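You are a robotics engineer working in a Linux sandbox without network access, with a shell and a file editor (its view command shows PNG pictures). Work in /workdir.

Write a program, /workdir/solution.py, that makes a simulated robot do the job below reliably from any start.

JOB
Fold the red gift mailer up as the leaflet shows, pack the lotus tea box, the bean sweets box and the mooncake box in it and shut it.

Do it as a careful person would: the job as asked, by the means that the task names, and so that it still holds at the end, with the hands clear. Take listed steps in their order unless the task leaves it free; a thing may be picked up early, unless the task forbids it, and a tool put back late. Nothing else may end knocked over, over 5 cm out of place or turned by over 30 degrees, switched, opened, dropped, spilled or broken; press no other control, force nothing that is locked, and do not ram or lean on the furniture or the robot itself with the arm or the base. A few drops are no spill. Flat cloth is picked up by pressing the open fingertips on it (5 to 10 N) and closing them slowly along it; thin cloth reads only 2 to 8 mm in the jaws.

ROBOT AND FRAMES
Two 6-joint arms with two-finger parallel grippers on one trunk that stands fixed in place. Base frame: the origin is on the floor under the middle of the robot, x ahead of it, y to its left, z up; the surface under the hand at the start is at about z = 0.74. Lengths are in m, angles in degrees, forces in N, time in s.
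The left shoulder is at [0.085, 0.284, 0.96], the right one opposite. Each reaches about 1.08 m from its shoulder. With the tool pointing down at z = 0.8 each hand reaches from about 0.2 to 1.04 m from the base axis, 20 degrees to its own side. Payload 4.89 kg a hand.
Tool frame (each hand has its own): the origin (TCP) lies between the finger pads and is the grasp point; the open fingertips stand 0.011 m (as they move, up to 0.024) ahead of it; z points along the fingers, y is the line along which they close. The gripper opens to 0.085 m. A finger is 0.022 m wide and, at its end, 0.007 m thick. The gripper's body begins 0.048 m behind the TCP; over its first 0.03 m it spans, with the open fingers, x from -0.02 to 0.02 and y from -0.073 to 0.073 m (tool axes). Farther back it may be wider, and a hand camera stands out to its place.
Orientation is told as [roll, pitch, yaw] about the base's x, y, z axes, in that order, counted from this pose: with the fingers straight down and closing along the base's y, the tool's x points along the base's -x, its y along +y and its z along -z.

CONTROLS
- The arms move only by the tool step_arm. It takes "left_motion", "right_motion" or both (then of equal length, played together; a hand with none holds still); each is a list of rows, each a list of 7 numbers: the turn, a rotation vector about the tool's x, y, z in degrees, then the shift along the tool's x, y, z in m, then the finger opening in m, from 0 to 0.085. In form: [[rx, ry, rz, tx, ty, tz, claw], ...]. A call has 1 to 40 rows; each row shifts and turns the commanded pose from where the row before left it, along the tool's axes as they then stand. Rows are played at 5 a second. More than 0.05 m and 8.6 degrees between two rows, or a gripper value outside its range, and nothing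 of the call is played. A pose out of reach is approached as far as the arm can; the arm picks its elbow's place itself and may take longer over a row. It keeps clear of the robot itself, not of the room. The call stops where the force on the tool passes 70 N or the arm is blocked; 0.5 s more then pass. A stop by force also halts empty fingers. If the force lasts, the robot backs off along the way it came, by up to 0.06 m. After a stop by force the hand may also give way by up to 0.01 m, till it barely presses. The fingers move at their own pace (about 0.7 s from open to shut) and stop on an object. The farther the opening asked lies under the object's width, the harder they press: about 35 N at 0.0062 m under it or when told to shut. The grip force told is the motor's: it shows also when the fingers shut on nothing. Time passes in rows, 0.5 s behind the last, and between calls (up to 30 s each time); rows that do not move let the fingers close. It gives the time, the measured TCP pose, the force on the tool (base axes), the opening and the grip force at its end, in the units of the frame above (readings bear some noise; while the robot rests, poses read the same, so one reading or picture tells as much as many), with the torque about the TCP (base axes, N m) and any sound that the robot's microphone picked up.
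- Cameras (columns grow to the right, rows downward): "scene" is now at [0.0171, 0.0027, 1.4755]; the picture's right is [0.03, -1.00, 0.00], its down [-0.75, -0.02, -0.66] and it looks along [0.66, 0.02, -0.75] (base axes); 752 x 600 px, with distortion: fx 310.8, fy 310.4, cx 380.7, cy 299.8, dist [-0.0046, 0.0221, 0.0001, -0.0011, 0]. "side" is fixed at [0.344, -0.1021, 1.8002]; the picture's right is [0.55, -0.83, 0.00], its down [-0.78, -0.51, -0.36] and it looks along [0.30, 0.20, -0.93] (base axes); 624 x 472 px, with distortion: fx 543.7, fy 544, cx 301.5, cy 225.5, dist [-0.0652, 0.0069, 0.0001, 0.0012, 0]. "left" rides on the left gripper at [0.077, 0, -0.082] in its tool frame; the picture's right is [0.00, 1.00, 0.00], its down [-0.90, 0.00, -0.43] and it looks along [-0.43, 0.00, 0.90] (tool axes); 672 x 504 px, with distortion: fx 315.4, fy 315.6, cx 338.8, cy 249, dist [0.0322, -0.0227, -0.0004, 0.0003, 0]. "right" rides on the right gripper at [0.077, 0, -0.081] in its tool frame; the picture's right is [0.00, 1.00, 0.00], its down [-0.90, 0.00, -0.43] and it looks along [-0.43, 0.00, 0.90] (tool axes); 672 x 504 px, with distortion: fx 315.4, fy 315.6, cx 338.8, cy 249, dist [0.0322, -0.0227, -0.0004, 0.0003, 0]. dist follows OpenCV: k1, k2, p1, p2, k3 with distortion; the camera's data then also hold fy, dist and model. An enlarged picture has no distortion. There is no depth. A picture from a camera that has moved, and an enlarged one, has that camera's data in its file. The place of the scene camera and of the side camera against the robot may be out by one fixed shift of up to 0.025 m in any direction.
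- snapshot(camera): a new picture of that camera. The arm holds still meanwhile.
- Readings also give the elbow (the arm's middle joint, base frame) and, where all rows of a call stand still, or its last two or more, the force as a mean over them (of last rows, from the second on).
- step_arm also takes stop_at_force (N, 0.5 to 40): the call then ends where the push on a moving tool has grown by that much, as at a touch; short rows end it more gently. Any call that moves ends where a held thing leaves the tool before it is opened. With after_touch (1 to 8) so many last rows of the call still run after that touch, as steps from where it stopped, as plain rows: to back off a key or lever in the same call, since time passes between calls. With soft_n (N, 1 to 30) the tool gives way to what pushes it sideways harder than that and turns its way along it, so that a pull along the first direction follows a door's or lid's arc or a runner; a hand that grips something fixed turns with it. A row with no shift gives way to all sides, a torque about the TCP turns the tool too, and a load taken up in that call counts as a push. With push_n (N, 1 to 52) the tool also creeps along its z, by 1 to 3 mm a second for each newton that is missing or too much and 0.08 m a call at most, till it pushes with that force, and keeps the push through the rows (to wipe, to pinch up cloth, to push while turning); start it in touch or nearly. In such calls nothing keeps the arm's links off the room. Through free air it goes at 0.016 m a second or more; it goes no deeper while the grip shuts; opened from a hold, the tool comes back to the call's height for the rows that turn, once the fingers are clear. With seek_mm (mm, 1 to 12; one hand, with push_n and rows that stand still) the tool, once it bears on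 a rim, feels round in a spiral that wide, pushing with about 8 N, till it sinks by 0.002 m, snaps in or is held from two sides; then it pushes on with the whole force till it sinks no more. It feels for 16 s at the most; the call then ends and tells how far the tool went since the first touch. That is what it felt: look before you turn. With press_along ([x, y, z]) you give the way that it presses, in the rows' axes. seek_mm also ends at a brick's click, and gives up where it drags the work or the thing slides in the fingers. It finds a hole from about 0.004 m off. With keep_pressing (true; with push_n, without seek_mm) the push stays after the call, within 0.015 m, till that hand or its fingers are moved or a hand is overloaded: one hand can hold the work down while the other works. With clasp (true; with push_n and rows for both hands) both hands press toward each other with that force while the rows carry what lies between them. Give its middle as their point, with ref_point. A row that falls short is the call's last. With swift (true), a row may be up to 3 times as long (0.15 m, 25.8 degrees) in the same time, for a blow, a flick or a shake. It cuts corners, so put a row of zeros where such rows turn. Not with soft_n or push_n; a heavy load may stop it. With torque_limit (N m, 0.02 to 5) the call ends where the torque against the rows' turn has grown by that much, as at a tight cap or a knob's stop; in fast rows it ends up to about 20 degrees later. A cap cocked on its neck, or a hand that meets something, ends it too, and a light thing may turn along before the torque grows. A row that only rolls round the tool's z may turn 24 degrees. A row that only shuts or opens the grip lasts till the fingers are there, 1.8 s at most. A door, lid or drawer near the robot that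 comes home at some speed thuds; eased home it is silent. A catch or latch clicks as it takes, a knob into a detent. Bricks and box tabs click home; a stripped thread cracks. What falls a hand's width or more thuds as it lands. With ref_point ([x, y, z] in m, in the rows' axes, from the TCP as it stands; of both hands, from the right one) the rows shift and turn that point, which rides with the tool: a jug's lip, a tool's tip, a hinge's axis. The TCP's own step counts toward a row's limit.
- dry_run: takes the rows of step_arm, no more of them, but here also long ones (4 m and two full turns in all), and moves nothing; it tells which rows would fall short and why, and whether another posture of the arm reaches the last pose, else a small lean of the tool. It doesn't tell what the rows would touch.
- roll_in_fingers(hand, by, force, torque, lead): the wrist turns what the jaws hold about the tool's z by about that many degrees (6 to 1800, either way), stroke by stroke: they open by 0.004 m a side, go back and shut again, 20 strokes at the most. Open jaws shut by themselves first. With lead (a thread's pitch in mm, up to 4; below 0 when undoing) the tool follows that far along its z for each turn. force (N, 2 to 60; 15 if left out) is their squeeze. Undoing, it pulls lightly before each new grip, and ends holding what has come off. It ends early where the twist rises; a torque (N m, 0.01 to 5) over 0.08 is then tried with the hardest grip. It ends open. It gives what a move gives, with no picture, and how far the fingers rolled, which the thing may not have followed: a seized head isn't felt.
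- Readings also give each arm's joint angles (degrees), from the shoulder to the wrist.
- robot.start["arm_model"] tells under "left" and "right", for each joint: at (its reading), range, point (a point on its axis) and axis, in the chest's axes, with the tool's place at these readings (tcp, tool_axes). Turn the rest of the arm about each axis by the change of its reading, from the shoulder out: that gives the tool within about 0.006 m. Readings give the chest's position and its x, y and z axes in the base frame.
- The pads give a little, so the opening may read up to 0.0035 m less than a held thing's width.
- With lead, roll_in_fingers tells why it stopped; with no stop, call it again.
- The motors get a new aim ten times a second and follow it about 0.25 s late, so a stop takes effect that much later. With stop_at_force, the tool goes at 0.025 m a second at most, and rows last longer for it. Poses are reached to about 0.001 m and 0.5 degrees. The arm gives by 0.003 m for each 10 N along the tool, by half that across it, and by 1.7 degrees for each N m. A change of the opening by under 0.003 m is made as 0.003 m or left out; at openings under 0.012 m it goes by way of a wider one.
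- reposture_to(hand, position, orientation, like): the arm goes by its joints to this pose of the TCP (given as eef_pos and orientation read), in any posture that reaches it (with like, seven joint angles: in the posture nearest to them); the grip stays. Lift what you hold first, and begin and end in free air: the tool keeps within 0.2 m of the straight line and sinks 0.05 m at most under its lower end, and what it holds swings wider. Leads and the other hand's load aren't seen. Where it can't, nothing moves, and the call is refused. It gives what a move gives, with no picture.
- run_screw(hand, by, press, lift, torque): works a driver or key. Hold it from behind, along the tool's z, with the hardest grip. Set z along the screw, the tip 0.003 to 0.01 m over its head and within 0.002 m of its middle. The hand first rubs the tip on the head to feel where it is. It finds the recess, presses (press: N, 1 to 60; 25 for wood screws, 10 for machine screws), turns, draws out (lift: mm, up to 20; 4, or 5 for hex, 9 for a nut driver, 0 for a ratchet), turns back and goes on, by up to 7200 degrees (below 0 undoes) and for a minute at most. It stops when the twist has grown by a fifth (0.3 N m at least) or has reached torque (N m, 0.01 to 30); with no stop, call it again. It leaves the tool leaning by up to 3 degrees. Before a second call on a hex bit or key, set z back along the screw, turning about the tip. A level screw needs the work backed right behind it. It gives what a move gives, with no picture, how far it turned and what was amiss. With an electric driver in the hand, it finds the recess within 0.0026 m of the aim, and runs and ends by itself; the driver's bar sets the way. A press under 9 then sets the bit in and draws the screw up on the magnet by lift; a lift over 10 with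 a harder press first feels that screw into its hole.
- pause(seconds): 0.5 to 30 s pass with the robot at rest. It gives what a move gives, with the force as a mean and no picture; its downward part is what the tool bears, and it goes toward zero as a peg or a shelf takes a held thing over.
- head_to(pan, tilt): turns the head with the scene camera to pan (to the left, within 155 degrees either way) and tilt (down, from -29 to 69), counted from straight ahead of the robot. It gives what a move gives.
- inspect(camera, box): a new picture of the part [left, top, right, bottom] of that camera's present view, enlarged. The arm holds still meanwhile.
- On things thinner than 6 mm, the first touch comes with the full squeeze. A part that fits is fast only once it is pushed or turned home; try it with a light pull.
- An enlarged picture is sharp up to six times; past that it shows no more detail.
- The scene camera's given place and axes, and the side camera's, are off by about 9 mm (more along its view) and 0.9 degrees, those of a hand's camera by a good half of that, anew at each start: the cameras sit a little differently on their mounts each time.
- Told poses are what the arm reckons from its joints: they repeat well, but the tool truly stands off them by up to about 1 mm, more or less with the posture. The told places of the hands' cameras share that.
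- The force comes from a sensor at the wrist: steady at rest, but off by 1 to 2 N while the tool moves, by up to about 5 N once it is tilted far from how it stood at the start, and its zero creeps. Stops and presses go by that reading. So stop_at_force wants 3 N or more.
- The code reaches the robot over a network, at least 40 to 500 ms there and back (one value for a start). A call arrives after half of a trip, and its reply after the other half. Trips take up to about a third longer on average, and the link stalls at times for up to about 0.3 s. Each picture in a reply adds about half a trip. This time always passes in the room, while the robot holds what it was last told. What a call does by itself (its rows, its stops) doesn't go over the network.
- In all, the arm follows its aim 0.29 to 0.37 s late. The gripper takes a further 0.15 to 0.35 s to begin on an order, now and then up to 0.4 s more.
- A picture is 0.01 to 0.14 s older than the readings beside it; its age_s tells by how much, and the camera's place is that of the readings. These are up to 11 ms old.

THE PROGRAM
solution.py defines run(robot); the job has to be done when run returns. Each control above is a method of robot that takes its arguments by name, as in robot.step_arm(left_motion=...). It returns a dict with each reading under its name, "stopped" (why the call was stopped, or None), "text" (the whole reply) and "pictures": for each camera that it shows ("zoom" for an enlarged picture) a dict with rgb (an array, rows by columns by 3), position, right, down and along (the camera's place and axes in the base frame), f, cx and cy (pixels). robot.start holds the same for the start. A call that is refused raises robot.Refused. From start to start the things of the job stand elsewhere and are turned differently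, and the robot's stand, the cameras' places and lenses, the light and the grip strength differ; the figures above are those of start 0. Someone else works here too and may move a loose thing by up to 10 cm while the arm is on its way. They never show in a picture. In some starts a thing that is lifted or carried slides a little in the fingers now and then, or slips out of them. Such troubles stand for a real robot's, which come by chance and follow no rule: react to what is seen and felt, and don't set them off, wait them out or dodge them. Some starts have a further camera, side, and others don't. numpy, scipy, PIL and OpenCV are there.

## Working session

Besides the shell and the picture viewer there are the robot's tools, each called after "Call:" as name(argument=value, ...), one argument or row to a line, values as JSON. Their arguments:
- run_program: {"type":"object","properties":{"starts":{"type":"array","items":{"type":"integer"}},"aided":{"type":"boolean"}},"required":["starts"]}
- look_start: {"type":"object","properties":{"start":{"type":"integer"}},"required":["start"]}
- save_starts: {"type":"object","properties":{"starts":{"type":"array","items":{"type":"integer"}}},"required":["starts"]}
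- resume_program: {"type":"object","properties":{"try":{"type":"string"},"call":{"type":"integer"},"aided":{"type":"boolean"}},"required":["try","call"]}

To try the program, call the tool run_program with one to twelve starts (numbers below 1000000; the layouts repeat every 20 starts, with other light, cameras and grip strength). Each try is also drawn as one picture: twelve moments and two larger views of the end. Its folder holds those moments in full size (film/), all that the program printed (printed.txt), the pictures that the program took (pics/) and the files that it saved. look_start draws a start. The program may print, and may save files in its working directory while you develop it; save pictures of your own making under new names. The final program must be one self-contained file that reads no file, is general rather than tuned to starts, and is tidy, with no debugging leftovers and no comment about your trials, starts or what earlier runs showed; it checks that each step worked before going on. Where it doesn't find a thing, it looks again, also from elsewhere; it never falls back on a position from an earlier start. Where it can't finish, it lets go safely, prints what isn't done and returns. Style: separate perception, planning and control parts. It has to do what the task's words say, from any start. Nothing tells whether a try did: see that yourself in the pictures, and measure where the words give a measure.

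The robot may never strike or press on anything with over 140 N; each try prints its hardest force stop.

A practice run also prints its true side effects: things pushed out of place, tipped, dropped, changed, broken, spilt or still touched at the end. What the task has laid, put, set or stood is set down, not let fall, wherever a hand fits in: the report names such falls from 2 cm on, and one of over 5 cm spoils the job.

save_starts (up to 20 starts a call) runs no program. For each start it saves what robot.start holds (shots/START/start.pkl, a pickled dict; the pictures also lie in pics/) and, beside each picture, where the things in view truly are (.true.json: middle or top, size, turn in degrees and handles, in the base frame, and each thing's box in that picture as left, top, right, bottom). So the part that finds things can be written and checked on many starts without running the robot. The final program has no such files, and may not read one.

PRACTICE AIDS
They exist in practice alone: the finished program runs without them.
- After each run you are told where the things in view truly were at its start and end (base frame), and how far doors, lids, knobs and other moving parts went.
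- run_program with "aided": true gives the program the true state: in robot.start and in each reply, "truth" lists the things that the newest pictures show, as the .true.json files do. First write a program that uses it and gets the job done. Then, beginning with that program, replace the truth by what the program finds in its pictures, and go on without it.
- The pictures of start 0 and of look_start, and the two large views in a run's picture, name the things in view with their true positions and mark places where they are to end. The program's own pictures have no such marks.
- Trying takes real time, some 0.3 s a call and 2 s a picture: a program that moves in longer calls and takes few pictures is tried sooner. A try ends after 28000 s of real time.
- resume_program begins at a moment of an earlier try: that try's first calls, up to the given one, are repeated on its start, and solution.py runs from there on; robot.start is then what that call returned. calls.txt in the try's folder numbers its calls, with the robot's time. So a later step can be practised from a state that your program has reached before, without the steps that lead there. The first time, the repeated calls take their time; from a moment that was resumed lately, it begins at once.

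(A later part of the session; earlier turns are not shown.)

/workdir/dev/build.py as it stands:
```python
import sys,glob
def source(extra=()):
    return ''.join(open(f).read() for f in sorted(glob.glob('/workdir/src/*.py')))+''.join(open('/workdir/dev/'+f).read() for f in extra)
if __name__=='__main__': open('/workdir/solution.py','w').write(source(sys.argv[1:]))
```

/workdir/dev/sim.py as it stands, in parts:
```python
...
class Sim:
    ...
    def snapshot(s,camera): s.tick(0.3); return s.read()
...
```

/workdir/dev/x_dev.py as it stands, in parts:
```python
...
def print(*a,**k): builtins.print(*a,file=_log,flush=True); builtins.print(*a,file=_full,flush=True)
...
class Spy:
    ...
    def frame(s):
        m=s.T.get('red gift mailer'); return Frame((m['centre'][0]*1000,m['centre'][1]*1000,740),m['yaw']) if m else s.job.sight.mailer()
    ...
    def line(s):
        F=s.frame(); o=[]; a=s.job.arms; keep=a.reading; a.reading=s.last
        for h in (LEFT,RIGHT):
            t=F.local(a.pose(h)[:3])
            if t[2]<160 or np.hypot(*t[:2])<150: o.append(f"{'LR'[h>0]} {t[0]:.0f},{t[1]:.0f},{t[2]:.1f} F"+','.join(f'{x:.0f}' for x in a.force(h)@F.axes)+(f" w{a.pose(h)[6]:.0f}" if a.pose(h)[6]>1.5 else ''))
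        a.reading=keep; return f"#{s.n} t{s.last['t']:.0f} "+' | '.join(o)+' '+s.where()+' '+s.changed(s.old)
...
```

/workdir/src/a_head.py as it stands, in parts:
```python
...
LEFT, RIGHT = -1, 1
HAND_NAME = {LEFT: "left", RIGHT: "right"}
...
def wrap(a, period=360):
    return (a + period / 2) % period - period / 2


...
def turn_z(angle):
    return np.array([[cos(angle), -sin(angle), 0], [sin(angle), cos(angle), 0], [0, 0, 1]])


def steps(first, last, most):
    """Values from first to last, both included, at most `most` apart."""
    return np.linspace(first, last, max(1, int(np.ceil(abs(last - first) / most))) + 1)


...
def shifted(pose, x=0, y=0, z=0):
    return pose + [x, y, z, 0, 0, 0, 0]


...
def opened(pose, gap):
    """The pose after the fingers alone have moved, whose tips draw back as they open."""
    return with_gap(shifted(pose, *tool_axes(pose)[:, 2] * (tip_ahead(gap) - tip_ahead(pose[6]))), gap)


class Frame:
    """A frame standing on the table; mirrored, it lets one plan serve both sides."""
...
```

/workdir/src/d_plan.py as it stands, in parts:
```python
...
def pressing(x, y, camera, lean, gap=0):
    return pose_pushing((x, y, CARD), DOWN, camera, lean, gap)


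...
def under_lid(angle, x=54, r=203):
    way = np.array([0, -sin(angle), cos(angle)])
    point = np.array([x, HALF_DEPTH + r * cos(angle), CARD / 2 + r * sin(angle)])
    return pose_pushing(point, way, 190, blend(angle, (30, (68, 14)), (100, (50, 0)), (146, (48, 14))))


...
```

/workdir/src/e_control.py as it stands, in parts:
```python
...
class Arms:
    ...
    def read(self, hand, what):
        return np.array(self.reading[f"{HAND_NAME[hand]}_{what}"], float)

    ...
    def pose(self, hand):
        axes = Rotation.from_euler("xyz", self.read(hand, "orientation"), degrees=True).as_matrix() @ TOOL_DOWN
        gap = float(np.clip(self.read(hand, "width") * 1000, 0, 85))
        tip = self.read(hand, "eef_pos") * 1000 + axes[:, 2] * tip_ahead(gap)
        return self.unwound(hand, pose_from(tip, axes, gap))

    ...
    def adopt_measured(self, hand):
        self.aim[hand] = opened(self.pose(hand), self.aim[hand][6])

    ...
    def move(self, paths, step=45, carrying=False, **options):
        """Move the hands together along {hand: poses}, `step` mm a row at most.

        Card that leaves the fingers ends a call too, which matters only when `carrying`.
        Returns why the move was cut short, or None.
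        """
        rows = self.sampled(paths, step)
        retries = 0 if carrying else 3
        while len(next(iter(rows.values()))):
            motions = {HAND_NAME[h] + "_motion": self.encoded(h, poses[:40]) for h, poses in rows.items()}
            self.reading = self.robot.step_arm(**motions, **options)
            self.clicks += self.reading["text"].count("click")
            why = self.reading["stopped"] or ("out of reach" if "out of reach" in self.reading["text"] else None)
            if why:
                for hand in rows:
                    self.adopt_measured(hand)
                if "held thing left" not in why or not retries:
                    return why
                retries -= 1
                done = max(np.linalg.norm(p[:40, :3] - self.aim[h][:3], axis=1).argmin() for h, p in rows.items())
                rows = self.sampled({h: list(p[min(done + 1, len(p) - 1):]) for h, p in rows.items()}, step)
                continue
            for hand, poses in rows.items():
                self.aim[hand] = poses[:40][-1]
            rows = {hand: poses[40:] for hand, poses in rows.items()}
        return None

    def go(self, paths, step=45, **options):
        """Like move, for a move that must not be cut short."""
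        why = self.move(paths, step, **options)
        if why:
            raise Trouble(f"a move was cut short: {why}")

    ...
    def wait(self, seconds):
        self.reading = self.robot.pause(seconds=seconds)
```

View /workdir/runs/043_start127/film.png

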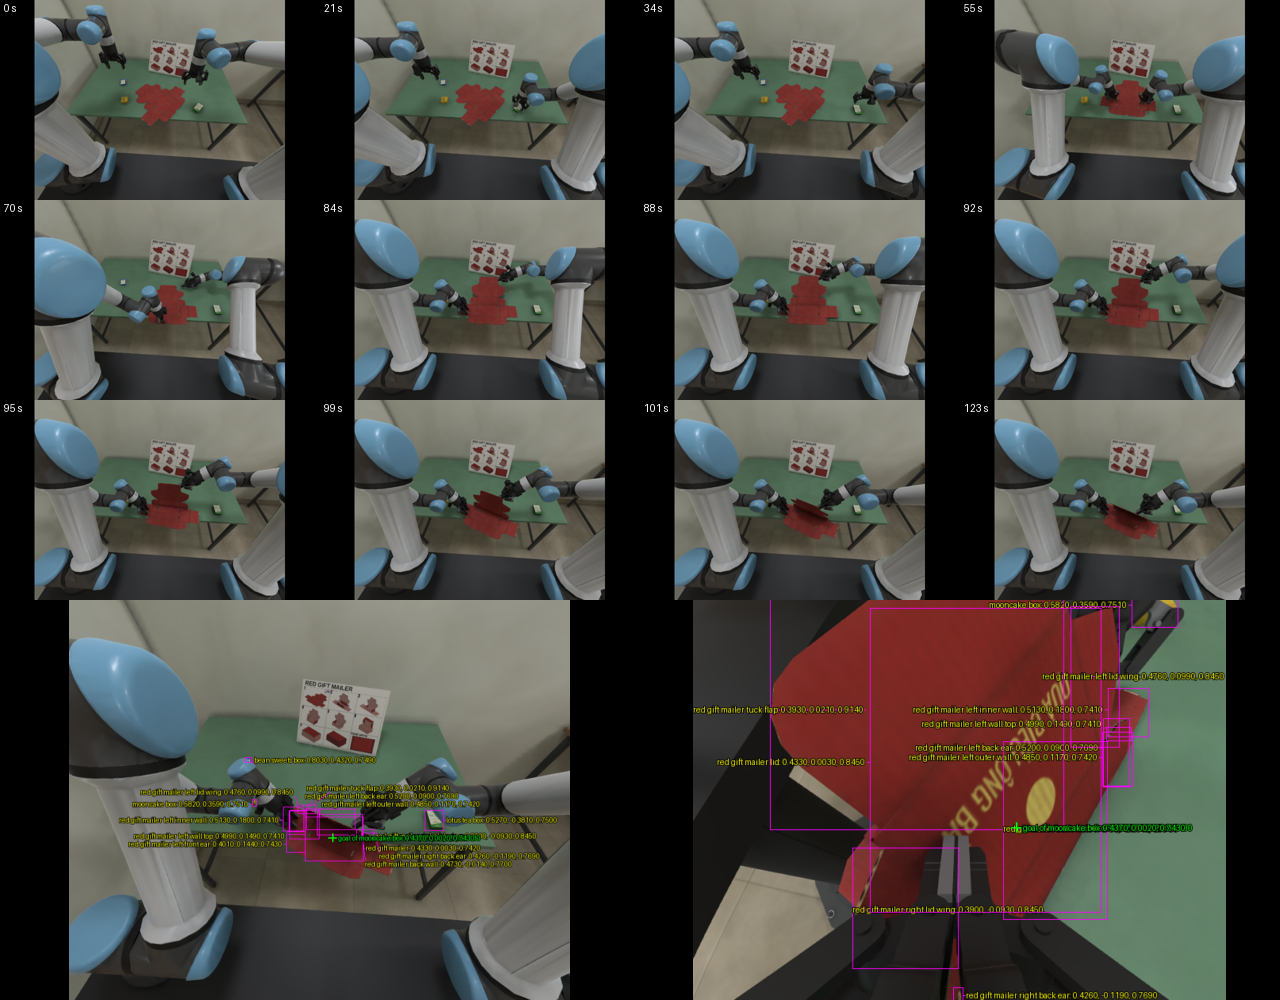

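```bash
cd /workdir; grep -n "#[2-7] " runs/043_start127/full.txt | cut -c1-420; echo; grep -rhi "held thing" runs/*/full.txt 2>/dev/null | sed 's/.*@//' | cut -c1-200 | head -5; echo; grep -ri "held thing" runs/*/full.txt 2>/dev/null | cut -c1-150 | head -70
```

```text
24:#2 t86 L -150,-21,7.6 F-1,1,4 w34 | R 57,213,134.2 F-1,3,-1 @505,1,-90 tilt1  stopped in row 1 (left hand): the held thing left the tool; the commanded pose is now the measured one
25:#3 t87 L -150,-21,7.9 F-1,1,4 w34 | R 57,213,134.3 F-1,4,-1 @505,1,-90 tilt1 
26:44 #5 t87 L -150,-21,7.9 F-1,1,4 w34 | R 57,213,134.3 F-1,4,-1 @505,1,-90 tilt1  [-0.11, 0.14, -0.09] [3.5, 0.9, -1.2]
27:#6 t88 L -149,-21,7.9 F-0,-1,5 w34 | R 50,200,156.1 F-1,4,-1 @499,1,-92 tilt3 low2

585,-1,-90 riw47 stopped in row 1 (right hand): the held thing left the tool; the commanded pose is now the measured one
446,-45,-87 tilt76 lfe70 riw43 rwt57 fw80 row52 bw82  stopped in row 1 (right hand): the held thing left the tool; the commanded pose is now the measured one
606,2,-90  stopped in row 2 (left hand): the held thing left the tool; the commanded pose is now the measured one
606,2,-90 tf2 bw76  stopped in row 2 (left hand): the held thing left the tool; the commanded pose is now the measured one
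593,-2,-91 liw100 lwt80 heard: click, click stopped in row 1 (left hand): the held thing left the tool; the commanded pose is now the measured one

runs/023_start22/full.txt:#186 t364 L -90,7,16.2 F-0,0,0 w3 | R 78,-0,28.2 F1,-1,3 w33 @585,-1,-90 riw47 stopped in row 1 (right hand): the held thing
runs/023_start22/full.txt:#199 t380 right wall ove: X F18 @446,-45,-87 tilt76 lfe70 riw43 rwt57 fw80 row52 bw82  stopped in row 1 (right hand): the he
runs/023_start23/full.txt:#87 t150 L -148,-24,46.5 F0,0,-0 w34 @606,2,-90  stopped in row 2 (left hand): the held thing left the tool; the commanded p
runs/023_start23/full.txt:#91 t155 back wall: True F19 @606,2,-90 tf2 bw76  stopped in row 2 (left hand): the held thing left the tool; the commanded 
runs/023_start25/full.txt:#200 t355 L -89,-4,22.7 F0,0,-0 w10 | R 90,5,15.5 F1,0,-1 w9 @593,-2,-91 liw100 lwt80 heard: click, click stopped in row 1 (
runs/023_start25/full.txt:#207 t362 left wall over: True F10 @593,-3,-91 lbe90 liw99 lwt80 low90  stopped in row 1 (left hand): the held thing left th
runs/023_start27/full.txt:#148 t319 R 93,-7,65.7 F0,1,2 w51 @588,1,-89 rwt92 riw88 stopped in row 1 (right hand): the held thing left the tool; the co
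runs/023_start27/full.txt:#155 t332 L -89,3,16.3 F-0,0,-1 w3 | R 109,-5,80.5 F0,1,0 w34 @589,1,-90 riw86 stopped in row 3 (right hand): the held thing
runs/023_start27/full.txt:#177 t371 right wall ove: True F28 @589,1,-90 rwt92 riw88  stopped in row 1 (right hand): the held thing left the tool; the 
runs/023_start27/full.txt:#246 t498 L -323,80,76.5 F1,-0,0 w36 @588,-3,-90  stops so far: 1, the hardest at 70 N stopped in row 9 (left hand): the hel
runs/023_start27/full.txt:#279 t554 bean sweets bo: True F3 @588,-1,-90  l:49,-1,13,-1 b:-51,0,12,1 m:-399,-7,11,9 stops so far: 1, the hardest at 70 
runs/023_start38/full.txt:#131 t241 R 92,-0,56.1 F1,-0,4 w39 @590,-1,-90 bw85 lid-1 stopped in row 1 (right hand): the held thing left the tool; the c
runs/023_start38/full.txt:#147 t269 L -90,7,16.1 F1,-1,0 w3 | R 79,1,24.7 F-1,-0,0 w32 @589,-1,-91 riw51 stopped in row 1 (right hand): the held thing
runs/023_start38/full.txt:#160 t284 right wall ove: X F18 @461,-42,-91 tilt77 row52 rwt56 riw48 fw80 bw87 lfe69  stopped in row 1 (right hand): the he
runs/024_start23/full.txt:#64 t428 L -89,-0,31.4 F1,-0,-1 w17 | R 90,8,14.8 F0,0,0 w9 @610,0,-91 lwt75 liw97 stopped in row 2 (left hand): the held th
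runs/024_start23/full.txt:#78 t450 left wall over: True F15 @611,0,-91 lfe90 lbe90 low90 lwt83 liw96  stopped in row 2 (left hand): the held thing lef
runs/025_start20/full.txt:#79 t136 L -150,-22,48.3 F1,-0,-0 w34 @557,0,-89  stopped in row 2 (left hand): the held thing left the tool; the commanded 
runs/025_start20/full.txt:#83 t142 back wall: True F21 @557,0,-89 tf2 bw76  stopped in row 2 (left hand): the held thing left the tool; the commanded 
runs/025_start21/full.txt:#191 t353 L -86,-1,31.6 F0,0,1 w34 | R 89,7,16.7 F1,1,0 w9 @592,-1,-91 liw54 stopped in row 1 (left hand): the held thing le
runs/025_start21/full.txt:#193 t355 L -86,-0,33.1 F1,0,1 w30 | R 90,7,16.8 F0,1,1 w9 @592,0,-91 liw57 stopped in row 1 (left hand): the held thing lef
runs/025_start21/full.txt:#207 t376 L -90,-2,33.7 F-1,1,0 w16 | R 89,7,16.6 F2,2,1 w9 @593,-1,-91 lwt72 liw101 stopped in row 2 (left hand): the held 
runs/025_start21/full.txt:#221 t396 left wall over: True F14 @592,0,-91 lbe90 lwt83 low90 liw96 lfe90  stopped in row 1 (left hand): the held thing le
runs/025_start26/full.txt:#68 t144 L -149,-24,48.5 F1,1,1 w33 @505,1,-90  stopped in row 2 (left hand): the held thing left the tool; the commanded po
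runs/025_start26/full.txt:#72 t150 back wall: True F23 @505,1,-90 tf2 bw76  stopped in row 2 (left hand): the held thing left the tool; the commanded 
runs/025_start26/full.txt:#146 t356 L -90,6,15.8 F1,0,-0 w3 | R 80,1,30.3 F-2,0,2 w44 @586,-2,-90 riw46 stopped in row 2 (right hand): the held thing 
runs/025_start26/full.txt:#156 t376 L -90,6,15.9 F1,0,2 w3 | R 87,-0,33.5 F0,0,1 w22 @586,-2,-90 rwt81 riw83 stopped in row 2 (right hand): the held t
runs/025_start26/full.txt:#170 t401 right wall ove: True F15 @585,-1,-90 fw88 rfe90 row90 rwt84 riw95 bw89 rbe90  stopped in row 2 (right hand): the h
runs/025_start28/full.txt:#191 t404 L -84,0,30.1 F-3,-1,5 w36 | R 90,6,15.5 F2,0,1 w9 @591,-1,-89 liw53 stopped in row 2 (left hand): the held thing l
runs/025_start28/full.txt:#201 t423 L -90,1,33.2 F-1,-0,0 w25 | R 90,7,15.6 F-1,-0,0 w9 @591,-1,-89 liw104 lwt71 low90 stopped in row 2 (left hand): t
runs/025_start28/full.txt:#215 t446 left wall over: True F14 @591,-1,-89 liw98 lwt81 low90 lbe90 lfe90  stopped in row 2 (left hand): the held thing l
runs/025_start29/full.txt:#30 t49 L -345,106,45.0 F0,1,0 w49 @578,-108,-71  stopped in row 6 (left hand): the held thing left the tool; the commanded 
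runs/025_start29/full.txt:#53 t80 boxes out of: True F2 @578,-108,-71  l:326,-65,10,-5 b:-398,342,9,-19 m:-476,115,11,-19 stopped in row 6 (left hand)
runs/025_start29/full.txt:#191 t381 L -80,-1,30.7 F0,-0,0 w44 | R 90,5,16.4 F1,1,2 w9 @585,1,-90 liw45 stopped in row 2 (left hand): the held thing le
runs/025_start29/full.txt:#194 t386 L -87,-1,32.9 F-1,-1,0 w25 | R 90,5,16.4 F2,1,1 w9 @585,1,-90 liw72 lwt90 stopped in row 1 (left hand): the held t
runs/025_start29/full.txt:#209 t410 left wall over: True F13 @585,1,-90 lbe90 liw95 lwt84 low90 bw88 lfe90  stopped in row 2 (left hand): the held thi
runs/025_start29/full.txt:#246 t471 L -332,112,67.9 F-0,-0,-1 w37 @585,-1,-90  stopped in row 6 (left hand): the held thing left the tool; the command
runs/025_start29/full.txt:#279 t524 bean sweets bo: True F2 @585,1,-90  l:49,-0,13,-1 b:-52,2,12,1 m:-379,-53,11,0 stopped in row 6 (left hand): the h
runs/025_start29/full.txt:#292 t550 L -4,1,76.8 F0,-0,-0 w48 @585,1,-90  stopped in row 5 (left hand): the held thing left the tool; the commanded pos
runs/025_start29/full.txt:#292 t550 mooncake box: X F2 @585,1,-90  l:48,-0,13,-1 b:-52,2,12,0 m:-5,1,14,0 stopped in row 5 (left hand): the held thing
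runs/025_start30/full.txt:#182 t343 L -90,5,16.3 F2,1,0 w3 | R 88,1,34.6 F-0,-0,0 w18 @589,0,-90 riw109 rwt70 stopped in row 2 (right hand): the held 
runs/025_start30/full.txt:#196 t363 right wall ove: True F13 @589,0,-90 fw88 bw88 rbe90 riw96 rwt84 row90 rfe90  stopped in row 2 (right hand): the he
runs/025_start33/full.txt:#148 t277 L -90,8,15.5 F1,-0,2 w3 | R 81,2,30.0 F-1,-0,1 w44 @588,-2,-91 riw47 stopped in row 2 (right hand): the held thing
runs/025_start33/full.txt:#171 t311 right wall ove: True F14 @589,-2,-91 rfe90 row90 rwt83 riw96 rbe90 fw91 bw86  stopped in row 2 (right hand): the h
runs/025_start33/full.txt:#194 t350 L -89,-1,32.9 F1,-0,0 w25 | R 90,5,15.7 F-1,-0,0 w9 @590,-2,-91 liw82 stopped in row 1 (left hand): the held thing
runs/025_start33/full.txt:#209 t370 left wall over: True F14 @590,-2,-91 lbe90 liw96 lwt84 low90 bw88 lfe90  stopped in row 1 (left hand): the held th
runs/025_start34/full.txt:#144 t290 L -89,7,16.2 F-1,-0,-0 w3 | R 90,-1,34.9 F1,1,1 w18 @594,1,-90 riw99 rwt80 row90 stopped in row 2 (right hand): th
runs/025_start34/full.txt:#158 t310 right wall ove: True F14 @594,0,-90 riw97 rwt82 row90 rfe90 rbe90 fw91 bw87  stopped in row 2 (right hand): the he
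runs/025_start36/full.txt:#201 t422 L -89,1,33.6 F0,-1,0 w18 | R 90,7,15.4 F0,0,0 w9 @591,0,-90 liw101 lwt72 stopped in row 1 (left hand): the held th
runs/025_start36/full.txt:#216 t445 left wall over: True F15 @591,0,-90 lbe90 liw98 lwt82 low90 lfe90  stopped in row 1 (left hand): the held thing le
runs/025_start37/full.txt:#136 t266 L -90,7,16.0 F1,-1,0 w3 | R 88,-2,35.3 F-1,0,1 w15 @610,0,-90  stopped in row 1 (right hand): the held thing left 
runs/025_start37/full.txt:#155 t294 right wall ove: True F13 @609,1,-91 fw88 rfe90 riw98 bw88 rwt81 row90 rbe90  stopped in row 1 (right hand): the he
runs/025_start44/full.txt:#91 t149 L -148,-24,46.7 F1,-1,-1 w32 @505,2,-90  stopped in row 2 (left hand): the held thing left the tool; the commanded 
runs/025_start44/full.txt:#95 t155 back wall: True F19 @505,2,-90 bw76 tf2  stopped in row 2 (left hand): the held thing left the tool; the commanded 
runs/025_start44/full.txt:#168 t339 L -91,6,15.7 F0,-1,0 w3 | R 85,-2,30.3 F-1,-0,0 w35 @586,-1,-90 riw56 stopped in row 1 (right hand): the held thin
runs/025_start44/full.txt:#183 t362 L -91,8,15.8 F-2,-1,1 w3 | R 89,-2,33.5 F1,-1,-1 w16 @586,-1,-89 riw103 rwt71 stopped in row 2 (right hand): the h
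runs/025_start44/full.txt:#197 t384 right wall ove: True F15 @586,-1,-89 bw88 riw96 rwt84 row90 rfe90 rbe90 fw91  stopped in row 1 (right hand): the h
runs/025_start44/full.txt:#213 t414 L -86,1,31.1 F2,-0,1 w34 | R 90,8,15.9 F-1,-1,-0 w9 @585,-2,-90 liw55 stopped in row 1 (left hand): the held thing
runs/025_start44/full.txt:#241 t456 left wall over: True F30 @586,-1,-90 lbe90 lwt70 low90 liw108 lfe90  stopped in row 1 (left hand): the held thing 
runs/025_start44/full.txt:#376 t737 L 0,99,49.8 F2,-2,-3 | R 1,-25,74.9 F0,0,-1 w65 @569,-2,-90 liw82 stopped in row 7 (right hand): the held thing le
runs/025_start44/full.txt:#382 t752 lid: False F19 @569,-2,-90 llw111 liw82 bw91 lid76 tf101 l:62,3,13,1 b:-33,5,12,0 m:13,2,14,0 stopped in row 7 (ri
runs/025_start44/full.txt:#396 t796 L 2,100,49.2 F0,-2,-3 | R 3,-22,86.0 F-0,1,1 w66 @548,-2,-89  stopped in row 9 (right hand): the held thing left t
runs/025_start44/full.txt:#402 t810 lid: False F24 @547,-2,-89 lwt72 bw89 lid78 tf99 l:62,5,13,0 b:-33,9,12,-1 m:13,1,14,0 stopped in row 9 (right han
runs/025_start44/full.txt:#425 t881 L 1,113,49.7 F1,-2,-3 | R 4,-9,88.1 F0,2,0 w64 @520,-2,-87 lid76 stopped in row 9 (right hand): the held thing lef
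runs/025_start44/full.txt:#431 t896 lid: False F25 @519,-2,-87 bw91 lid76 tf101 l:61,5,13,0 b:-35,9,12,-1 m:13,1,14,1 stopped in row 9 (right hand): t
runs/025_start72/full.txt:#17 t27 L -373,268,45.1 F-0,0,-0 w36 @658,-91,-73  stopped in row 8 (left hand): the held thing left the tool; the commanded
runs/025_start72/full.txt:#53 t81 boxes out of: True F2 @658,-91,-73  l:341,-75,10,15 b:-407,277,9,-17 m:-473,65,11,-17 stopped in row 8 (left hand): 
runs/025_start72/full.txt:#158 t323 L -90,7,15.8 F2,2,4 w3 | R 81,-1,30.4 F-0,-1,0 w44 @582,-1,-90 riw46 lfe89 lbe89 stopped in row 2 (right hand): th
runs/025_start72/full.txt:#168 t341 L -90,7,16.0 F1,2,2 w3 | R 88,-1,32.8 F1,-1,-0 w17 @582,-1,-90 riw106 rwt70 stopped in row 2 (right hand): the hel
runs/025_start72/full.txt:#182 t361 right wall ove: True F14 @581,-1,-91 riw97 rwt83 row90 rfe90 rbe90 fw90 bw88  stopped in row 2 (right hand): the h
runs/026_start20/full.txt:#90 t153 L -148,-20,47.8 F1,-1,-1 w34 @557,1,-89  stopped in row 2 (left hand): the held thing left the tool; the commanded 
```

```bash
cd /workdir; cat > dev/x12.py <<'EOF'
def tune(J):
    arms,s=J.arms,J.robot
    def rest():
        s.snapshot(camera='scene'); F=s.frame()
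        R=arms.pose(RIGHT); u=under_lid(10); yaw=wrap(R[3]-u[3]); o=R[:3]-turn_z(yaw)@u[:3]; f=Frame(o,yaw)
        arms.aim[LEFT][6]=0; arms.aim[RIGHT][6]=0
        print(s.line())
        why=arms.move({RIGHT:f([under_lid(a) for a in steps(10,40,9)])},stop_at_force=0.5); print(repr(why)); print(s.last['text']); print(s.line())
        arms.wait(1); print(s.line())
        why=arms.move({RIGHT:f([under_lid(a) for a in steps(20,40,9)])},stop_at_force=0.5); print(repr(why)); print(s.line())
        arms.wait(1); print(s.line())
        return True
    J.to_do=[('fold the back',rest)]
EOF
python3 dev/build.py x_dev.py x12.py
```

```text
(no output)
```

Call:
resume_program(
  try="042_start127",
  call=52,
)

```text
start 127: the program ran to its end; ended at 102 s after 6 calls; force stops 0; side effects: gift box is still touched; gift box flap is still touched; picture: runs/044_start127/film.png
truly, at the start (base frame, m): red gift mailer middle [0.576, 0.024, 0.741], turned -36.0 degrees; lotus tea box middle [0.538, -0.237, 0.75], turned -128.0 degrees; red gift mailer inside top [0.578, 0.027, 0.743], turned -36.0 degrees; bean sweets box middle [0.803, 0.432, 0.749], turned 106.0 degrees; mooncake box middle [0.582, 0.359, 0.751], turned 10.0 degrees; red gift mailer right front ear middle [0.618, -0.114, 0.741], turned to -0.0 degrees (shut 90.0, open 0.0); red gift mailer front wall middle [0.524, -0.047, 0.741], turned to 0.0 degrees (shut 90.0, open 0.0); red gift mailer right outer wall middle [0.677, -0.05, 0.741], turned to -0.0 degrees (shut 90.0, open 0.0); red gift mailer right wall top middle [0.705, -0.07, 0.741], turned to 0.0 degrees (shut 90.0, open 0.0); red gift mailer left front ear middle [0.432, 0.021, 0.741], turned to -0.0 degrees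 (shut 90.0, open 0.0); red gift mailer right inner wall middle [0.733, -0.09, 0.741], turned to 0.0 degrees (shut 90.0, open 0.0); red gift mailer left lid wing middle [0.594, 0.227, 0.741], turned to 0.0 degrees (shut 90.0, open 0.0); red gift mailer right back ear middle [0.72, 0.026, 0.741], turned to 0.0 degrees (shut 90.0, open 0.0); red gift mailer tuck flap middle [0.727, 0.232, 0.741], turned to -0.0 degrees (shut 90.0, open 0.0); red gift mailer left outer wall middle [0.475, 0.097, 0.741], turned to -0.0 degrees (shut 90.0, open 0.0); red gift mailer back wall middle [0.628, 0.095, 0.741], turned to -0.0 degrees (shut 90.0, open 0.0)
truly, at the end (base frame, m): red gift mailer middle [0.507, 0.001, 0.742], turned -90.0 degrees; lotus tea box middle [0.527, -0.381, 0.75], turned -90.0 degrees; red gift mailer inside top [0.511, 0.001, 0.743], turned -90.0 degrees; bean sweets box middle [0.803, 0.432, 0.749], turned 106.0 degrees; mooncake box middle [0.582, 0.359, 0.751], turned 10.0 degrees; red gift mailer tuck flap middle [0.759, 0.002, 0.784], turned to 0.4 degrees (shut 90.0, open 0.0); red gift mailer back wall middle [0.594, 0.001, 0.746], turned to 7.4 degrees (shut 90.0, open 0.0); red gift mailer left outer wall middle [0.506, 0.126, 0.742], turned to 0.0 degrees (shut 90.0, open 0.0); red gift mailer right lid wing middle [0.68, -0.103, 0.764], turned to 0.0 degrees (shut 90.0, open 0.0); red gift mailer front wall middle [0.419, 0.0, 0.742], turned to 0.8 degrees (shut 90.0, open 0.0); red gift mailer left back ear middle [0.592, 0.116, 0.746], turned to 0.0 degrees (shut 90.0, open 0.0); red gift mailer lid middle [0.679, 0.002, 0.764], turned to 6.1 degrees (shut 90.0, open 0.0); red gift mailer left front ear middle [0.419, 0.115, 0.742],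 turned to 0.0 degrees (shut 90.0, open 0.0); red gift mailer left wall top middle [0.505, 0.16, 0.742], turned to 0.1 degrees (shut 90.0, open 0.0); red gift mailer left inner wall middle [0.505, 0.195, 0.742], turned to -0.0 degrees (shut 90.0, open 0.0); red gift mailer right outer wall middle [0.507, -0.124, 0.742], turned to -0.0 degrees (shut 90.0, open 0.0)
truly, parts that move: red gift mailer right front ear turns from 90 (shut) to 0 (open) degrees: -0 at the start, -0 to -0 on the way, 0 at the end; red gift mailer front wall turns from 90 (shut) to 0 (open) degrees: 0 at the start, -3.9 to 0.8 on the way, 0.8 at the end; red gift mailer right outer wall turns from 90 (shut) to 0 (open) degrees: -0 at the start, -0 to -0 on the way, -0 at the end; red gift mailer right wall top turns from 90 (shut) to 0 (open) degrees: 0 at the start, 0 to 0.1 on the way, 0.1 at the end; red gift mailer left front ear turns from 90 (shut) to 0 (open) degrees: -0 at the start, -0 to -0 on the way, 0 at the end; red gift mailer right inner wall turns from 90 (shut) to 0 (open) degrees: 0 at the start, 0 to 0 on the way, -0 at the end; red gift mailer left lid wing turns from 90 (shut) to 0 (open) degrees: 0 at the start, 0 to 0 on the way, 0 at the end; red gift mailer right back ear turns from 90 (shut) to 0 (open) degrees: 0 at the start, 0 to 0 on the way, 0 at the end
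```

```bash
cd /workdir; cp /tmp/sol_038.py solution.py; cat runs/044_start127/log.txt | cut -c1-250
```

```text
#1 t77 L 521,30,5.4 F-3,2,19 | R 766,-56,25.0 F3,0,-2 @0,0,0 
"stopped in row 1 (right hand): the force on the tool changed by as much as was asked; the commanded pose now lies on the row's line, as far along as the tool got"
t: 77.8
left_eef_pos: [0.5143, 0.0362, 0.7687]
left_orientation: [15.8, -14.9, -92.6]
left_wrist_force: [1.0, 0.6, 2.8]
left_wrist_torque: [-0.04, 0.15, -0.06]
left_width: 0.0
left_grip_force: 32.0
left_joint angles: [24.0, 33.1, 0.0, 122.5, 175.8, 82.5, -65.1]
left_elbow: [0.2689, 0.3189, 1.3161]
right_eef_pos: [0.7703, -0.0779, 0.7731]
right_orientation: [-4.9, 69.4, -83.8]
right_wrist_force: [3.5, 0.6, -1.7]
right_wrist_torque: [0.09, 0.1, 0.51]
right_width: 0.0
right_grip_force: 30.3
right_joint angles: [-1.1, 60.9, 0.0, 70.2, 101.1, 23.9, 59.5]
right_elbow: [0.432, -0.4201, 1.1661]
right joints allow a turn about the tool's z of: [110.0, -230.0]
chest position: [-0.0001, 0.0, 0.96]
chest axes: [[1.0, 0.0, 0.0], [0.0, 1.0, 0.0], [0.0, 0.0, 1.0]]
head pan, tilt: [3.1, 50.0]
stopped in row 1 (right hand): the force on the tool changed by as much as was asked; the commanded pose now lies on the row's line, as far along as the tool got
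#2 t78 L 521,30,6.2 F1,1,3 | R 766,-56,24.6 F4,1,-2 @0,0,0 
#3 t79 L 521,30,6.2 F1,-0,3 | R 766,-56,24.6 F3,1,-2 @0,0,0 
"stopped in row 1 (right hand): the force on the tool changed by as much as was asked; the commanded pose now lies on the row's line, as far along as the tool got"
#4 t80 L 520,30,6.6 F0,-0,3 | R 766,-56,24.6 F4,1,-1 @0,0,0 
#5 t82 L 520,30,6.7 F0,-0,2 | R 766,-56,24.6 F4,1,-1 @0,0,0 
left to do 0
end None None
```

```bash
cd /workdir; python3 - <<'EOF'
p='src/e_control.py'; s=open(p).read()
old='''                retries -= 1
                done ='''
new='''                retries -= 1
                self.resume_holds(set(HAND_NAME) - set(rows))
                done ='''
assert old in s; s=s.replace(old,new)
old='''    def go(self, paths, step=45, **options):'''
new='''    def resume_holds(self, hands):
        """A stop leaves both hands slack where they are, so a hand that held the work down has to press again."""
        for hand in hands:
            hold = self.aim[hand]
            self.adopt_measured(hand)
            self.go({hand: hold}, step=5)

    def go(self, paths, step=45, **options):'''
assert old in s; s=s.replace(old,new)
open(p,'w').write(s)
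EOF
cat > dev/x12.py <<'EOF'
def tune(J):
    arms,s=J.arms,J.robot
    def rest():
        s.snapshot(camera='scene'); F=s.frame()
        R=arms.pose(RIGHT); u=under_lid(36); yaw=wrap(R[3]-u[3]); o=R[:3]-turn_z(yaw)@u[:3]; f=Frame(o,yaw)
        aside=pressing(-150, -26, 180, (-28, 0), 34)
        arms.aim[LEFT]=shifted(opened(arms.pose(LEFT),34),z=-5.3); arms.aim[RIGHT][6]=0
        print(s.line(), (arms.aim[LEFT]-f(shifted(aside,z=-18/2.6))).round(1))
        arms.go({RIGHT: f([under_lid(a) for a in steps(36, 146, 9)])})
        s.snapshot(camera='scene'); s.snapshot(camera='left'); print(s.line())
        arms.wait(4)
        arms.go({RIGHT: f([under_lid(a) for a in steps(146, 70, 10)] + [under_lid(70, 190)])})
        arms.go({LEFT: f(shifted(aside, z=40))})
        s.snapshot(camera='scene'); s.snapshot(camera='left'); print(s.line())
        return True
    J.to_do=[('fold the back',rest)]
EOF
python3 dev/build.py x_dev.py x12.py
```

```text
(no output)
```

Call:
resume_program(
  try="042_start127",
  call=55,
  aided=true,
)

```text
start 127: the program ran to its end; ended at 122 s after 12 calls; force stops 0; side effects: none; picture: runs/045_start127/film.png
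truly, at the start (base frame, m): red gift mailer middle [0.576, 0.024, 0.741], turned -36.0 degrees; lotus tea box middle [0.538, -0.237, 0.75], turned -128.0 degrees; red gift mailer inside top [0.578, 0.027, 0.743], turned -36.0 degrees; bean sweets box middle [0.803, 0.432, 0.749], turned 106.0 degrees; mooncake box middle [0.582, 0.359, 0.751], turned 10.0 degrees; red gift mailer right front ear middle [0.618, -0.114, 0.741], turned to -0.0 degrees (shut 90.0, open 0.0); red gift mailer front wall middle [0.524, -0.047, 0.741], turned to 0.0 degrees (shut 90.0, open 0.0); red gift mailer right outer wall middle [0.677, -0.05, 0.741], turned to -0.0 degrees (shut 90.0, open 0.0); red gift mailer right wall top middle [0.705, -0.07, 0.741], turned to 0.0 degrees (shut 90.0, open 0.0); red gift mailer left front ear middle [0.432, 0.021, 0.741], turned to -0.0 degrees (shut 90.0, open 0.0); red gift mailer right inner wall middle [0.733, -0.09, 0.741], turned to 0.0 degrees (shut 90.0, open 0.0); red gift mailer left lid wing middle [0.594, 0.227, 0.741], turned to 0.0 degrees (shut 90.0, open 0.0); red gift mailer right back ear middle [0.72, 0.026, 0.741], turned to 0.0 degrees (shut 90.0, open 0.0); red gift mailer tuck flap middle [0.727, 0.232, 0.741], turned to -0.0 degrees (shut 90.0, open 0.0); red gift mailer left outer wall middle [0.475, 0.097, 0.741], turned to -0.0 degrees (shut 90.0, open 0.0); red gift mailer back wall middle [0.628, 0.095, 0.741], turned to -0.0 degrees (shut 90.0, open 0.0)
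truly, at the end (base frame, m): red gift mailer middle [0.503, 0.001, 0.742], turned -90.0 degrees; lotus tea box middle [0.527, -0.381, 0.75], turned -90.0 degrees; red gift mailer inside top [0.507, 0.001, 0.743], turned -90.0 degrees; bean sweets box middle [0.803, 0.432, 0.749], turned 106.0 degrees; mooncake box middle [0.582, 0.359, 0.751], turned 10.0 degrees; red gift mailer left wall top middle [0.504, 0.161, 0.742], turned to 0.1 degrees (shut 90.0, open 0.0); red gift mailer left inner wall middle [0.504, 0.195, 0.742], turned to 0.0 degrees (shut 90.0, open 0.0); red gift mailer left outer wall middle [0.504, 0.126, 0.742], turned to -0.0 degrees (shut 90.0, open 0.0); red gift mailer left back ear middle [0.567, 0.116, 0.771], turned to -1.2 degrees (shut 90.0, open 0.0); red gift mailer left front ear middle [0.417, 0.116, 0.743], turned to 1.4 degrees (shut 90.0, open 0.0); red gift mailer left lid wing middle [0.586, 0.106, 0.857], turned to 0.0 degrees (shut 90.0, open 0.0); red gift mailer right lid wing middle [0.585, -0.104, 0.857], turned to 0.0 degrees (shut 90.0, open 0.0); red gift mailer back wall middle [0.567, 0.001, 0.772], turned to 76.9 degrees (shut 90.0, open 0.0); red gift mailer front wall middle [0.416, 0.001, 0.742], turned to 0.8 degrees (shut 90.0, open 0.0); red gift mailer lid middle [0.585, 0.001, 0.857], turned to 1.3 degrees (shut 90.0, open 0.0); red gift mailer right back ear middle [0.567, -0.114, 0.771], turned to -1.2 degrees (shut 90.0, open 0.0)
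truly, parts that move: red gift mailer right front ear turns from 90 (shut) to 0 (open) degrees: -0 at the start, -0 to -0 on the way, 0 at the end; red gift mailer front wall turns from 90 (shut) to 0 (open) degrees: 0 at the start, 0 to 0.8 on the way, 0.8 at the end; red gift mailer right outer wall turns from 90 (shut) to 0 (open) degrees: -0 at the start, -0 to -0 on the way, -0 at the end; red gift mailer right wall top turns from 90 (shut) to 0 (open) degrees: 0 at the start, 0 to 0 on the way, 0 at the end; red gift mailer left front ear turns from 90 (shut) to 0 (open) degrees: -0 at the start, -0 to 1.4 on the way, 1.4 at the end; red gift mailer right inner wall turns from 90 (shut) to 0 (open) degrees: 0 at the start, 0 to 0 on the way, 0 at the end; red gift mailer left lid wing turns from 90 (shut) to 0 (open) degrees: 0 at the start, 0 to 0 on the way, 0 at the end; red gift mailer right back ear turns from 90 (shut) to 0 (open) degrees: 0 at the start, -1.2 to 0 on the way, -1.2 at the end
```

```bash
cd /workdir; cp /tmp/sol_038.py solution.py; cat runs/045_start127/full.txt | cut -c1-250
```

```text
#1 t84 L -149,-23,7.4 F-0,-2,19 w35 | R 57,230,110.2 F-1,3,-1 @506,1,-90 tf2 lid2 [-1.  -0.5  1.1  0.3 -0.2  0.1  0. ]
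#2 t88 L -150,-20,7.5 F-2,-1,19 w34 | R 54,-101,123.0 F-1,2,1 @503,1,-90 lbe-2 lid12
#4 t88 L -150,-20,7.5 F-2,-1,19 w34 | R 54,-101,123.0 F-1,2,1 @503,1,-90 
#5 t93 L -150,-20,7.5 F-2,-2,18 w34 | R 54,-101,123.0 F-1,2,1 @503,1,-90 
#6 t97 L -150,-20,7.5 F-3,-2,18 w34 @503,1,-90 lid1 bw77
#7 t98 L -149,-19,46.9 F-0,-0,-0 w33 @503,1,-90  stopped in row 2 (left hand): the held thing left the tool; the commanded pose is now the measured one
#8 t100 L -149,-19,46.9 F-1,0,-1 w33 @503,1,-90 
#9 t101 L -149,-19,47.8 F-1,1,0 w33 @503,1,-90 
#11 t101 L -149,-19,47.8 F-1,1,0 w33 @503,1,-90 
left to do 0
#12 t122 L -149,-19,47.8 F-1,1,0 w33 @503,1,-90 
end 1.3 1.7
```

```bash
cd /workdir; cat > dev/x12.py <<'EOF'
def tune(J):
    arms,s=J.arms,J.robot
    def rest():
        s.snapshot(camera='scene'); F=s.frame()
        R=arms.pose(RIGHT); u=under_lid(36); yaw=wrap(R[3]-u[3]); o=R[:3]-turn_z(yaw)@u[:3]; f=Frame(o,yaw)
        aside=pressing(-150, -26, 180, (-28, 0), 34)
        arms.aim[LEFT]=shifted(opened(arms.pose(LEFT),34),z=-5.8); arms.aim[RIGHT][6]=0
        print(s.line())
        for a in steps(36,146,9)[1:]:
            arms.go({RIGHT:f(under_lid(a))}); s.snapshot(camera='scene'); s.snapshot(camera='left')
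        arms.wait(4)
        arms.go({RIGHT: f([under_lid(a) for a in steps(146, 70, 10)] + [under_lid(70, 190)])})
        arms.go({LEFT: f(shifted(aside, z=40))})
        s.snapshot(camera='scene'); s.snapshot(camera='left'); print(s.line())
        return True
    J.to_do=[('fold the back',rest)]
EOF
python3 dev/build.py x_dev.py x12.py
```

```text
(no output)
```

Call:
resume_program(
  try="042_start127",
  call=55,
  aided=true,
)

```text
start 127: the program ran to its end; ended at 134 s after 48 calls; force stops 0; side effects: none; picture: runs/046_start127/film.png
truly, at the start (base frame, m): red gift mailer middle [0.576, 0.024, 0.741], turned -36.0 degrees; lotus tea box middle [0.538, -0.237, 0.75], turned -128.0 degrees; red gift mailer inside top [0.578, 0.027, 0.743], turned -36.0 degrees; bean sweets box middle [0.803, 0.432, 0.749], turned 106.0 degrees; mooncake box middle [0.582, 0.359, 0.751], turned 10.0 degrees; red gift mailer right front ear middle [0.618, -0.114, 0.741], turned to -0.0 degrees (shut 90.0, open 0.0); red gift mailer front wall middle [0.524, -0.047, 0.741], turned to 0.0 degrees (shut 90.0, open 0.0); red gift mailer right outer wall middle [0.677, -0.05, 0.741], turned to -0.0 degrees (shut 90.0, open 0.0); red gift mailer right wall top middle [0.705, -0.07, 0.741], turned to 0.0 degrees (shut 90.0, open 0.0); red gift mailer left front ear middle [0.432, 0.021, 0.741], turned to -0.0 degrees (shut 90.0, open 0.0); red gift mailer right inner wall middle [0.733, -0.09, 0.741], turned to 0.0 degrees (shut 90.0, open 0.0); red gift mailer left lid wing middle [0.594, 0.227, 0.741], turned to 0.0 degrees (shut 90.0, open 0.0); red gift mailer right back ear middle [0.72, 0.026, 0.741], turned to 0.0 degrees (shut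 90.0, open 0.0); red gift mailer tuck flap middle [0.727, 0.232, 0.741], turned to -0.0 degrees (shut 90.0, open 0.0); red gift mailer left outer wall middle [0.475, 0.097, 0.741], turned to -0.0 degrees (shut 90.0, open 0.0); red gift mailer back wall middle [0.628, 0.095, 0.741], turned to -0.0 degrees (shut 90.0, open 0.0)
truly, at the end (base frame, m): red gift mailer middle [0.504, 0.001, 0.742], turned -90.0 degrees; lotus tea box middle [0.527, -0.381, 0.75], turned -90.0 degrees; red gift mailer inside top [0.508, 0.001, 0.743], turned -90.0 degrees; bean sweets box middle [0.803, 0.432, 0.749], turned 106.0 degrees; mooncake box middle [0.582, 0.359, 0.751], turned 10.0 degrees; red gift mailer left wall top middle [0.504, 0.161, 0.742], turned to 0.1 degrees (shut 90.0, open 0.0); red gift mailer left inner wall middle [0.504, 0.195, 0.742], turned to 0.0 degrees (shut 90.0, open 0.0); red gift mailer left outer wall middle [0.504, 0.126, 0.742], turned to -0.0 degrees (shut 90.0, open 0.0); red gift mailer left back ear middle [0.568, 0.116, 0.771], turned to -1.2 degrees (shut 90.0, open 0.0); red gift mailer left front ear middle [0.417, 0.116, 0.743], turned to 1.3 degrees (shut 90.0, open 0.0); red gift mailer left lid wing middle [0.586, 0.107, 0.857], turned to 0.0 degrees (shut 90.0, open 0.0); red gift mailer right lid wing middle [0.586, -0.104, 0.857], turned to 0.0 degrees (shut 90.0, open 0.0); red gift mailer back wall middle [0.568, 0.002, 0.772], turned to 77.0 degrees (shut 90.0, open 0.0); red gift mailer front wall middle [0.416, 0.001, 0.742], turned to 0.8 degrees (shut 90.0, open 0.0); red gift mailer lid middle [0.586, 0.002, 0.857], turned to 1.3 degrees (shut 90.0, open 0.0); red gift mailer right back ear middle [0.568, -0.113, 0.771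], turned to -1.2 degrees (shut 90.0, open 0.0)
truly, parts that move: red gift mailer right front ear turns from 90 (shut) to 0 (open) degrees: -0 at the start, -0 to -0 on the way, 0 at the end; red gift mailer front wall turns from 90 (shut) to 0 (open) degrees: 0 at the start, 0 to 0.8 on the way, 0.8 at the end; red gift mailer right outer wall turns from 90 (shut) to 0 (open) degrees: -0 at the start, -0 to -0 on the way, -0 at the end; red gift mailer right wall top turns from 90 (shut) to 0 (open) degrees: 0 at the start, 0 to 0 on the way, 0 at the end; red gift mailer left front ear turns from 90 (shut) to 0 (open) degrees: -0 at the start, -0 to 1.6 on the way, 1.3 at the end; red gift mailer right inner wall turns from 90 (shut) to 0 (open) degrees: 0 at the start, 0 to 0 on the way, 0 at the end; red gift mailer left lid wing turns from 90 (shut) to 0 (open) degrees: 0 at the start, 0 to 0 on the way, 0 at the end; red gift mailer right back ear turns from 90 (shut) to 0 (open) degrees: 0 at the start, -1.2 to 0 on the way, -1.2 at the end
```

```bash
cd /workdir; cp /tmp/sol_038.py solution.py; cat runs/046_start127/full.txt | cut -c1-250
```

```text
#1 t84 L -149,-23,7.4 F-0,-2,19 w35 | R 57,230,110.2 F-1,3,-1 @506,1,-90 tf2 lid2
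#2 t86 L -149,-22,7.9 F-1,2,3 w34 | R 57,213,134.0 F-1,4,-1 @505,2,-90 tilt1  stopped in row 1 (left hand): the held thing left the tool; the commanded pose is now the measured one
#3 t87 L -149,-21,7.6 F-3,0,20 w35 | R 57,213,134.3 F-1,4,-1 @505,2,-90 tilt1 
#4 t88 L -149,-21,7.6 F-3,0,20 w35 | R 57,213,134.2 F-1,4,-1 @505,2,-90 tilt1 
#7 t89 L -149,-21,7.6 F-4,0,20 w35 | R 57,192,156.4 F-1,4,-1 @505,2,-90 tilt1 lid4
#10 t91 L -149,-21,7.6 F-3,1,20 w35 @505,2,-90 tilt2 
#13 t92 L -149,-21,7.6 F-3,0,20 w35 @505,2,-90 tilt2 lid7
#16 t93 L -149,-21,7.6 F-3,-0,20 w35 | R 57,110,198.0 F-2,4,-0 @505,2,-90 tilt2 bw73
#19 t94 L -150,-20,7.6 F-2,0,20 w35 | R 55,81,203.5 F-2,4,-0 @504,1,-90 tilt2 low2 bw81
#22 t96 L -150,-20,7.6 F-3,0,20 w35 | R 55,50,205.2 F-2,4,0 @504,1,-90 tilt2 bw90
#25 t97 L -150,-20,7.6 F-3,-0,20 w35 | R 55,20,200.7 F-1,4,0 @504,1,-90 tilt2 lfe2 bw99
#28 t98 L -150,-20,7.6 F-3,-0,20 w35 | R 55,-8,192.6 F-2,3,1 @504,1,-90 low0 bw106
#31 t100 L -150,-20,7.6 F-3,0,20 w35 | R 54,-35,181.3 F-2,3,-0 @504,1,-90 bw114
#34 t101 L -150,-20,7.6 F-3,0,19 w35 | R 54,-60,165.3 F-1,3,0 @504,1,-90 bw123
#37 t102 L -150,-20,7.6 F-3,-0,20 w35 | R 54,-82,145.8 F-1,3,0 @504,1,-90 bw131
#40 t103 L -150,-20,7.6 F-3,0,20 w35 | R 54,-102,123.6 F-1,3,0 @504,1,-90 lid13
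#43 t108 L -150,-20,7.6 F-3,0,20 w35 | R 54,-103,123.5 F-1,2,0 @504,1,-90 lbe-3
#44 t112 L -150,-20,7.6 F-4,0,20 w35 @504,1,-90 lbe-1 lid1 bw77
#45 t113 L -150,-20,47.4 F-0,1,-1 w34 @504,1,-90 
#47 t113 L -150,-20,47.4 F-0,1,-1 w34 @504,1,-90 
left to do 0
#48 t134 L -150,-20,47.4 F-1,1,-1 w34 @504,1,-90 
end 1.3 1.7
```

```bash
cd /workdir; python3 dev/build.py; diff /tmp/sol_038.py solution.py; python3 -m py_compile solution.py && echo ok; awk 'length>120' solution.py | wc -l; grep -n "open(\|pickle\|truth\|import " solution.py; cp solution.py /tmp/sol_047.py; rm -rf /tmp/src_bak11; cp -r src /tmp/src_bak11
```

```text
1028a1029
>                 self.resume_holds(set(HAND_NAME) - set(rows))
1035a1037,1043
> 
>     def resume_holds(self, hands):
>         """A stop leaves both hands slack where they are, so a hand that held the work down has to press again."""
>         for hand in hands:
>             hold = self.aim[hand]
>             self.adopt_measured(hand)
>             self.go({hand: hold}, step=5)
ok
0
6:from functools import cached_property, partial
8:import cv2
9:import numpy as np
10:from scipy.spatial.transform import Rotation
```

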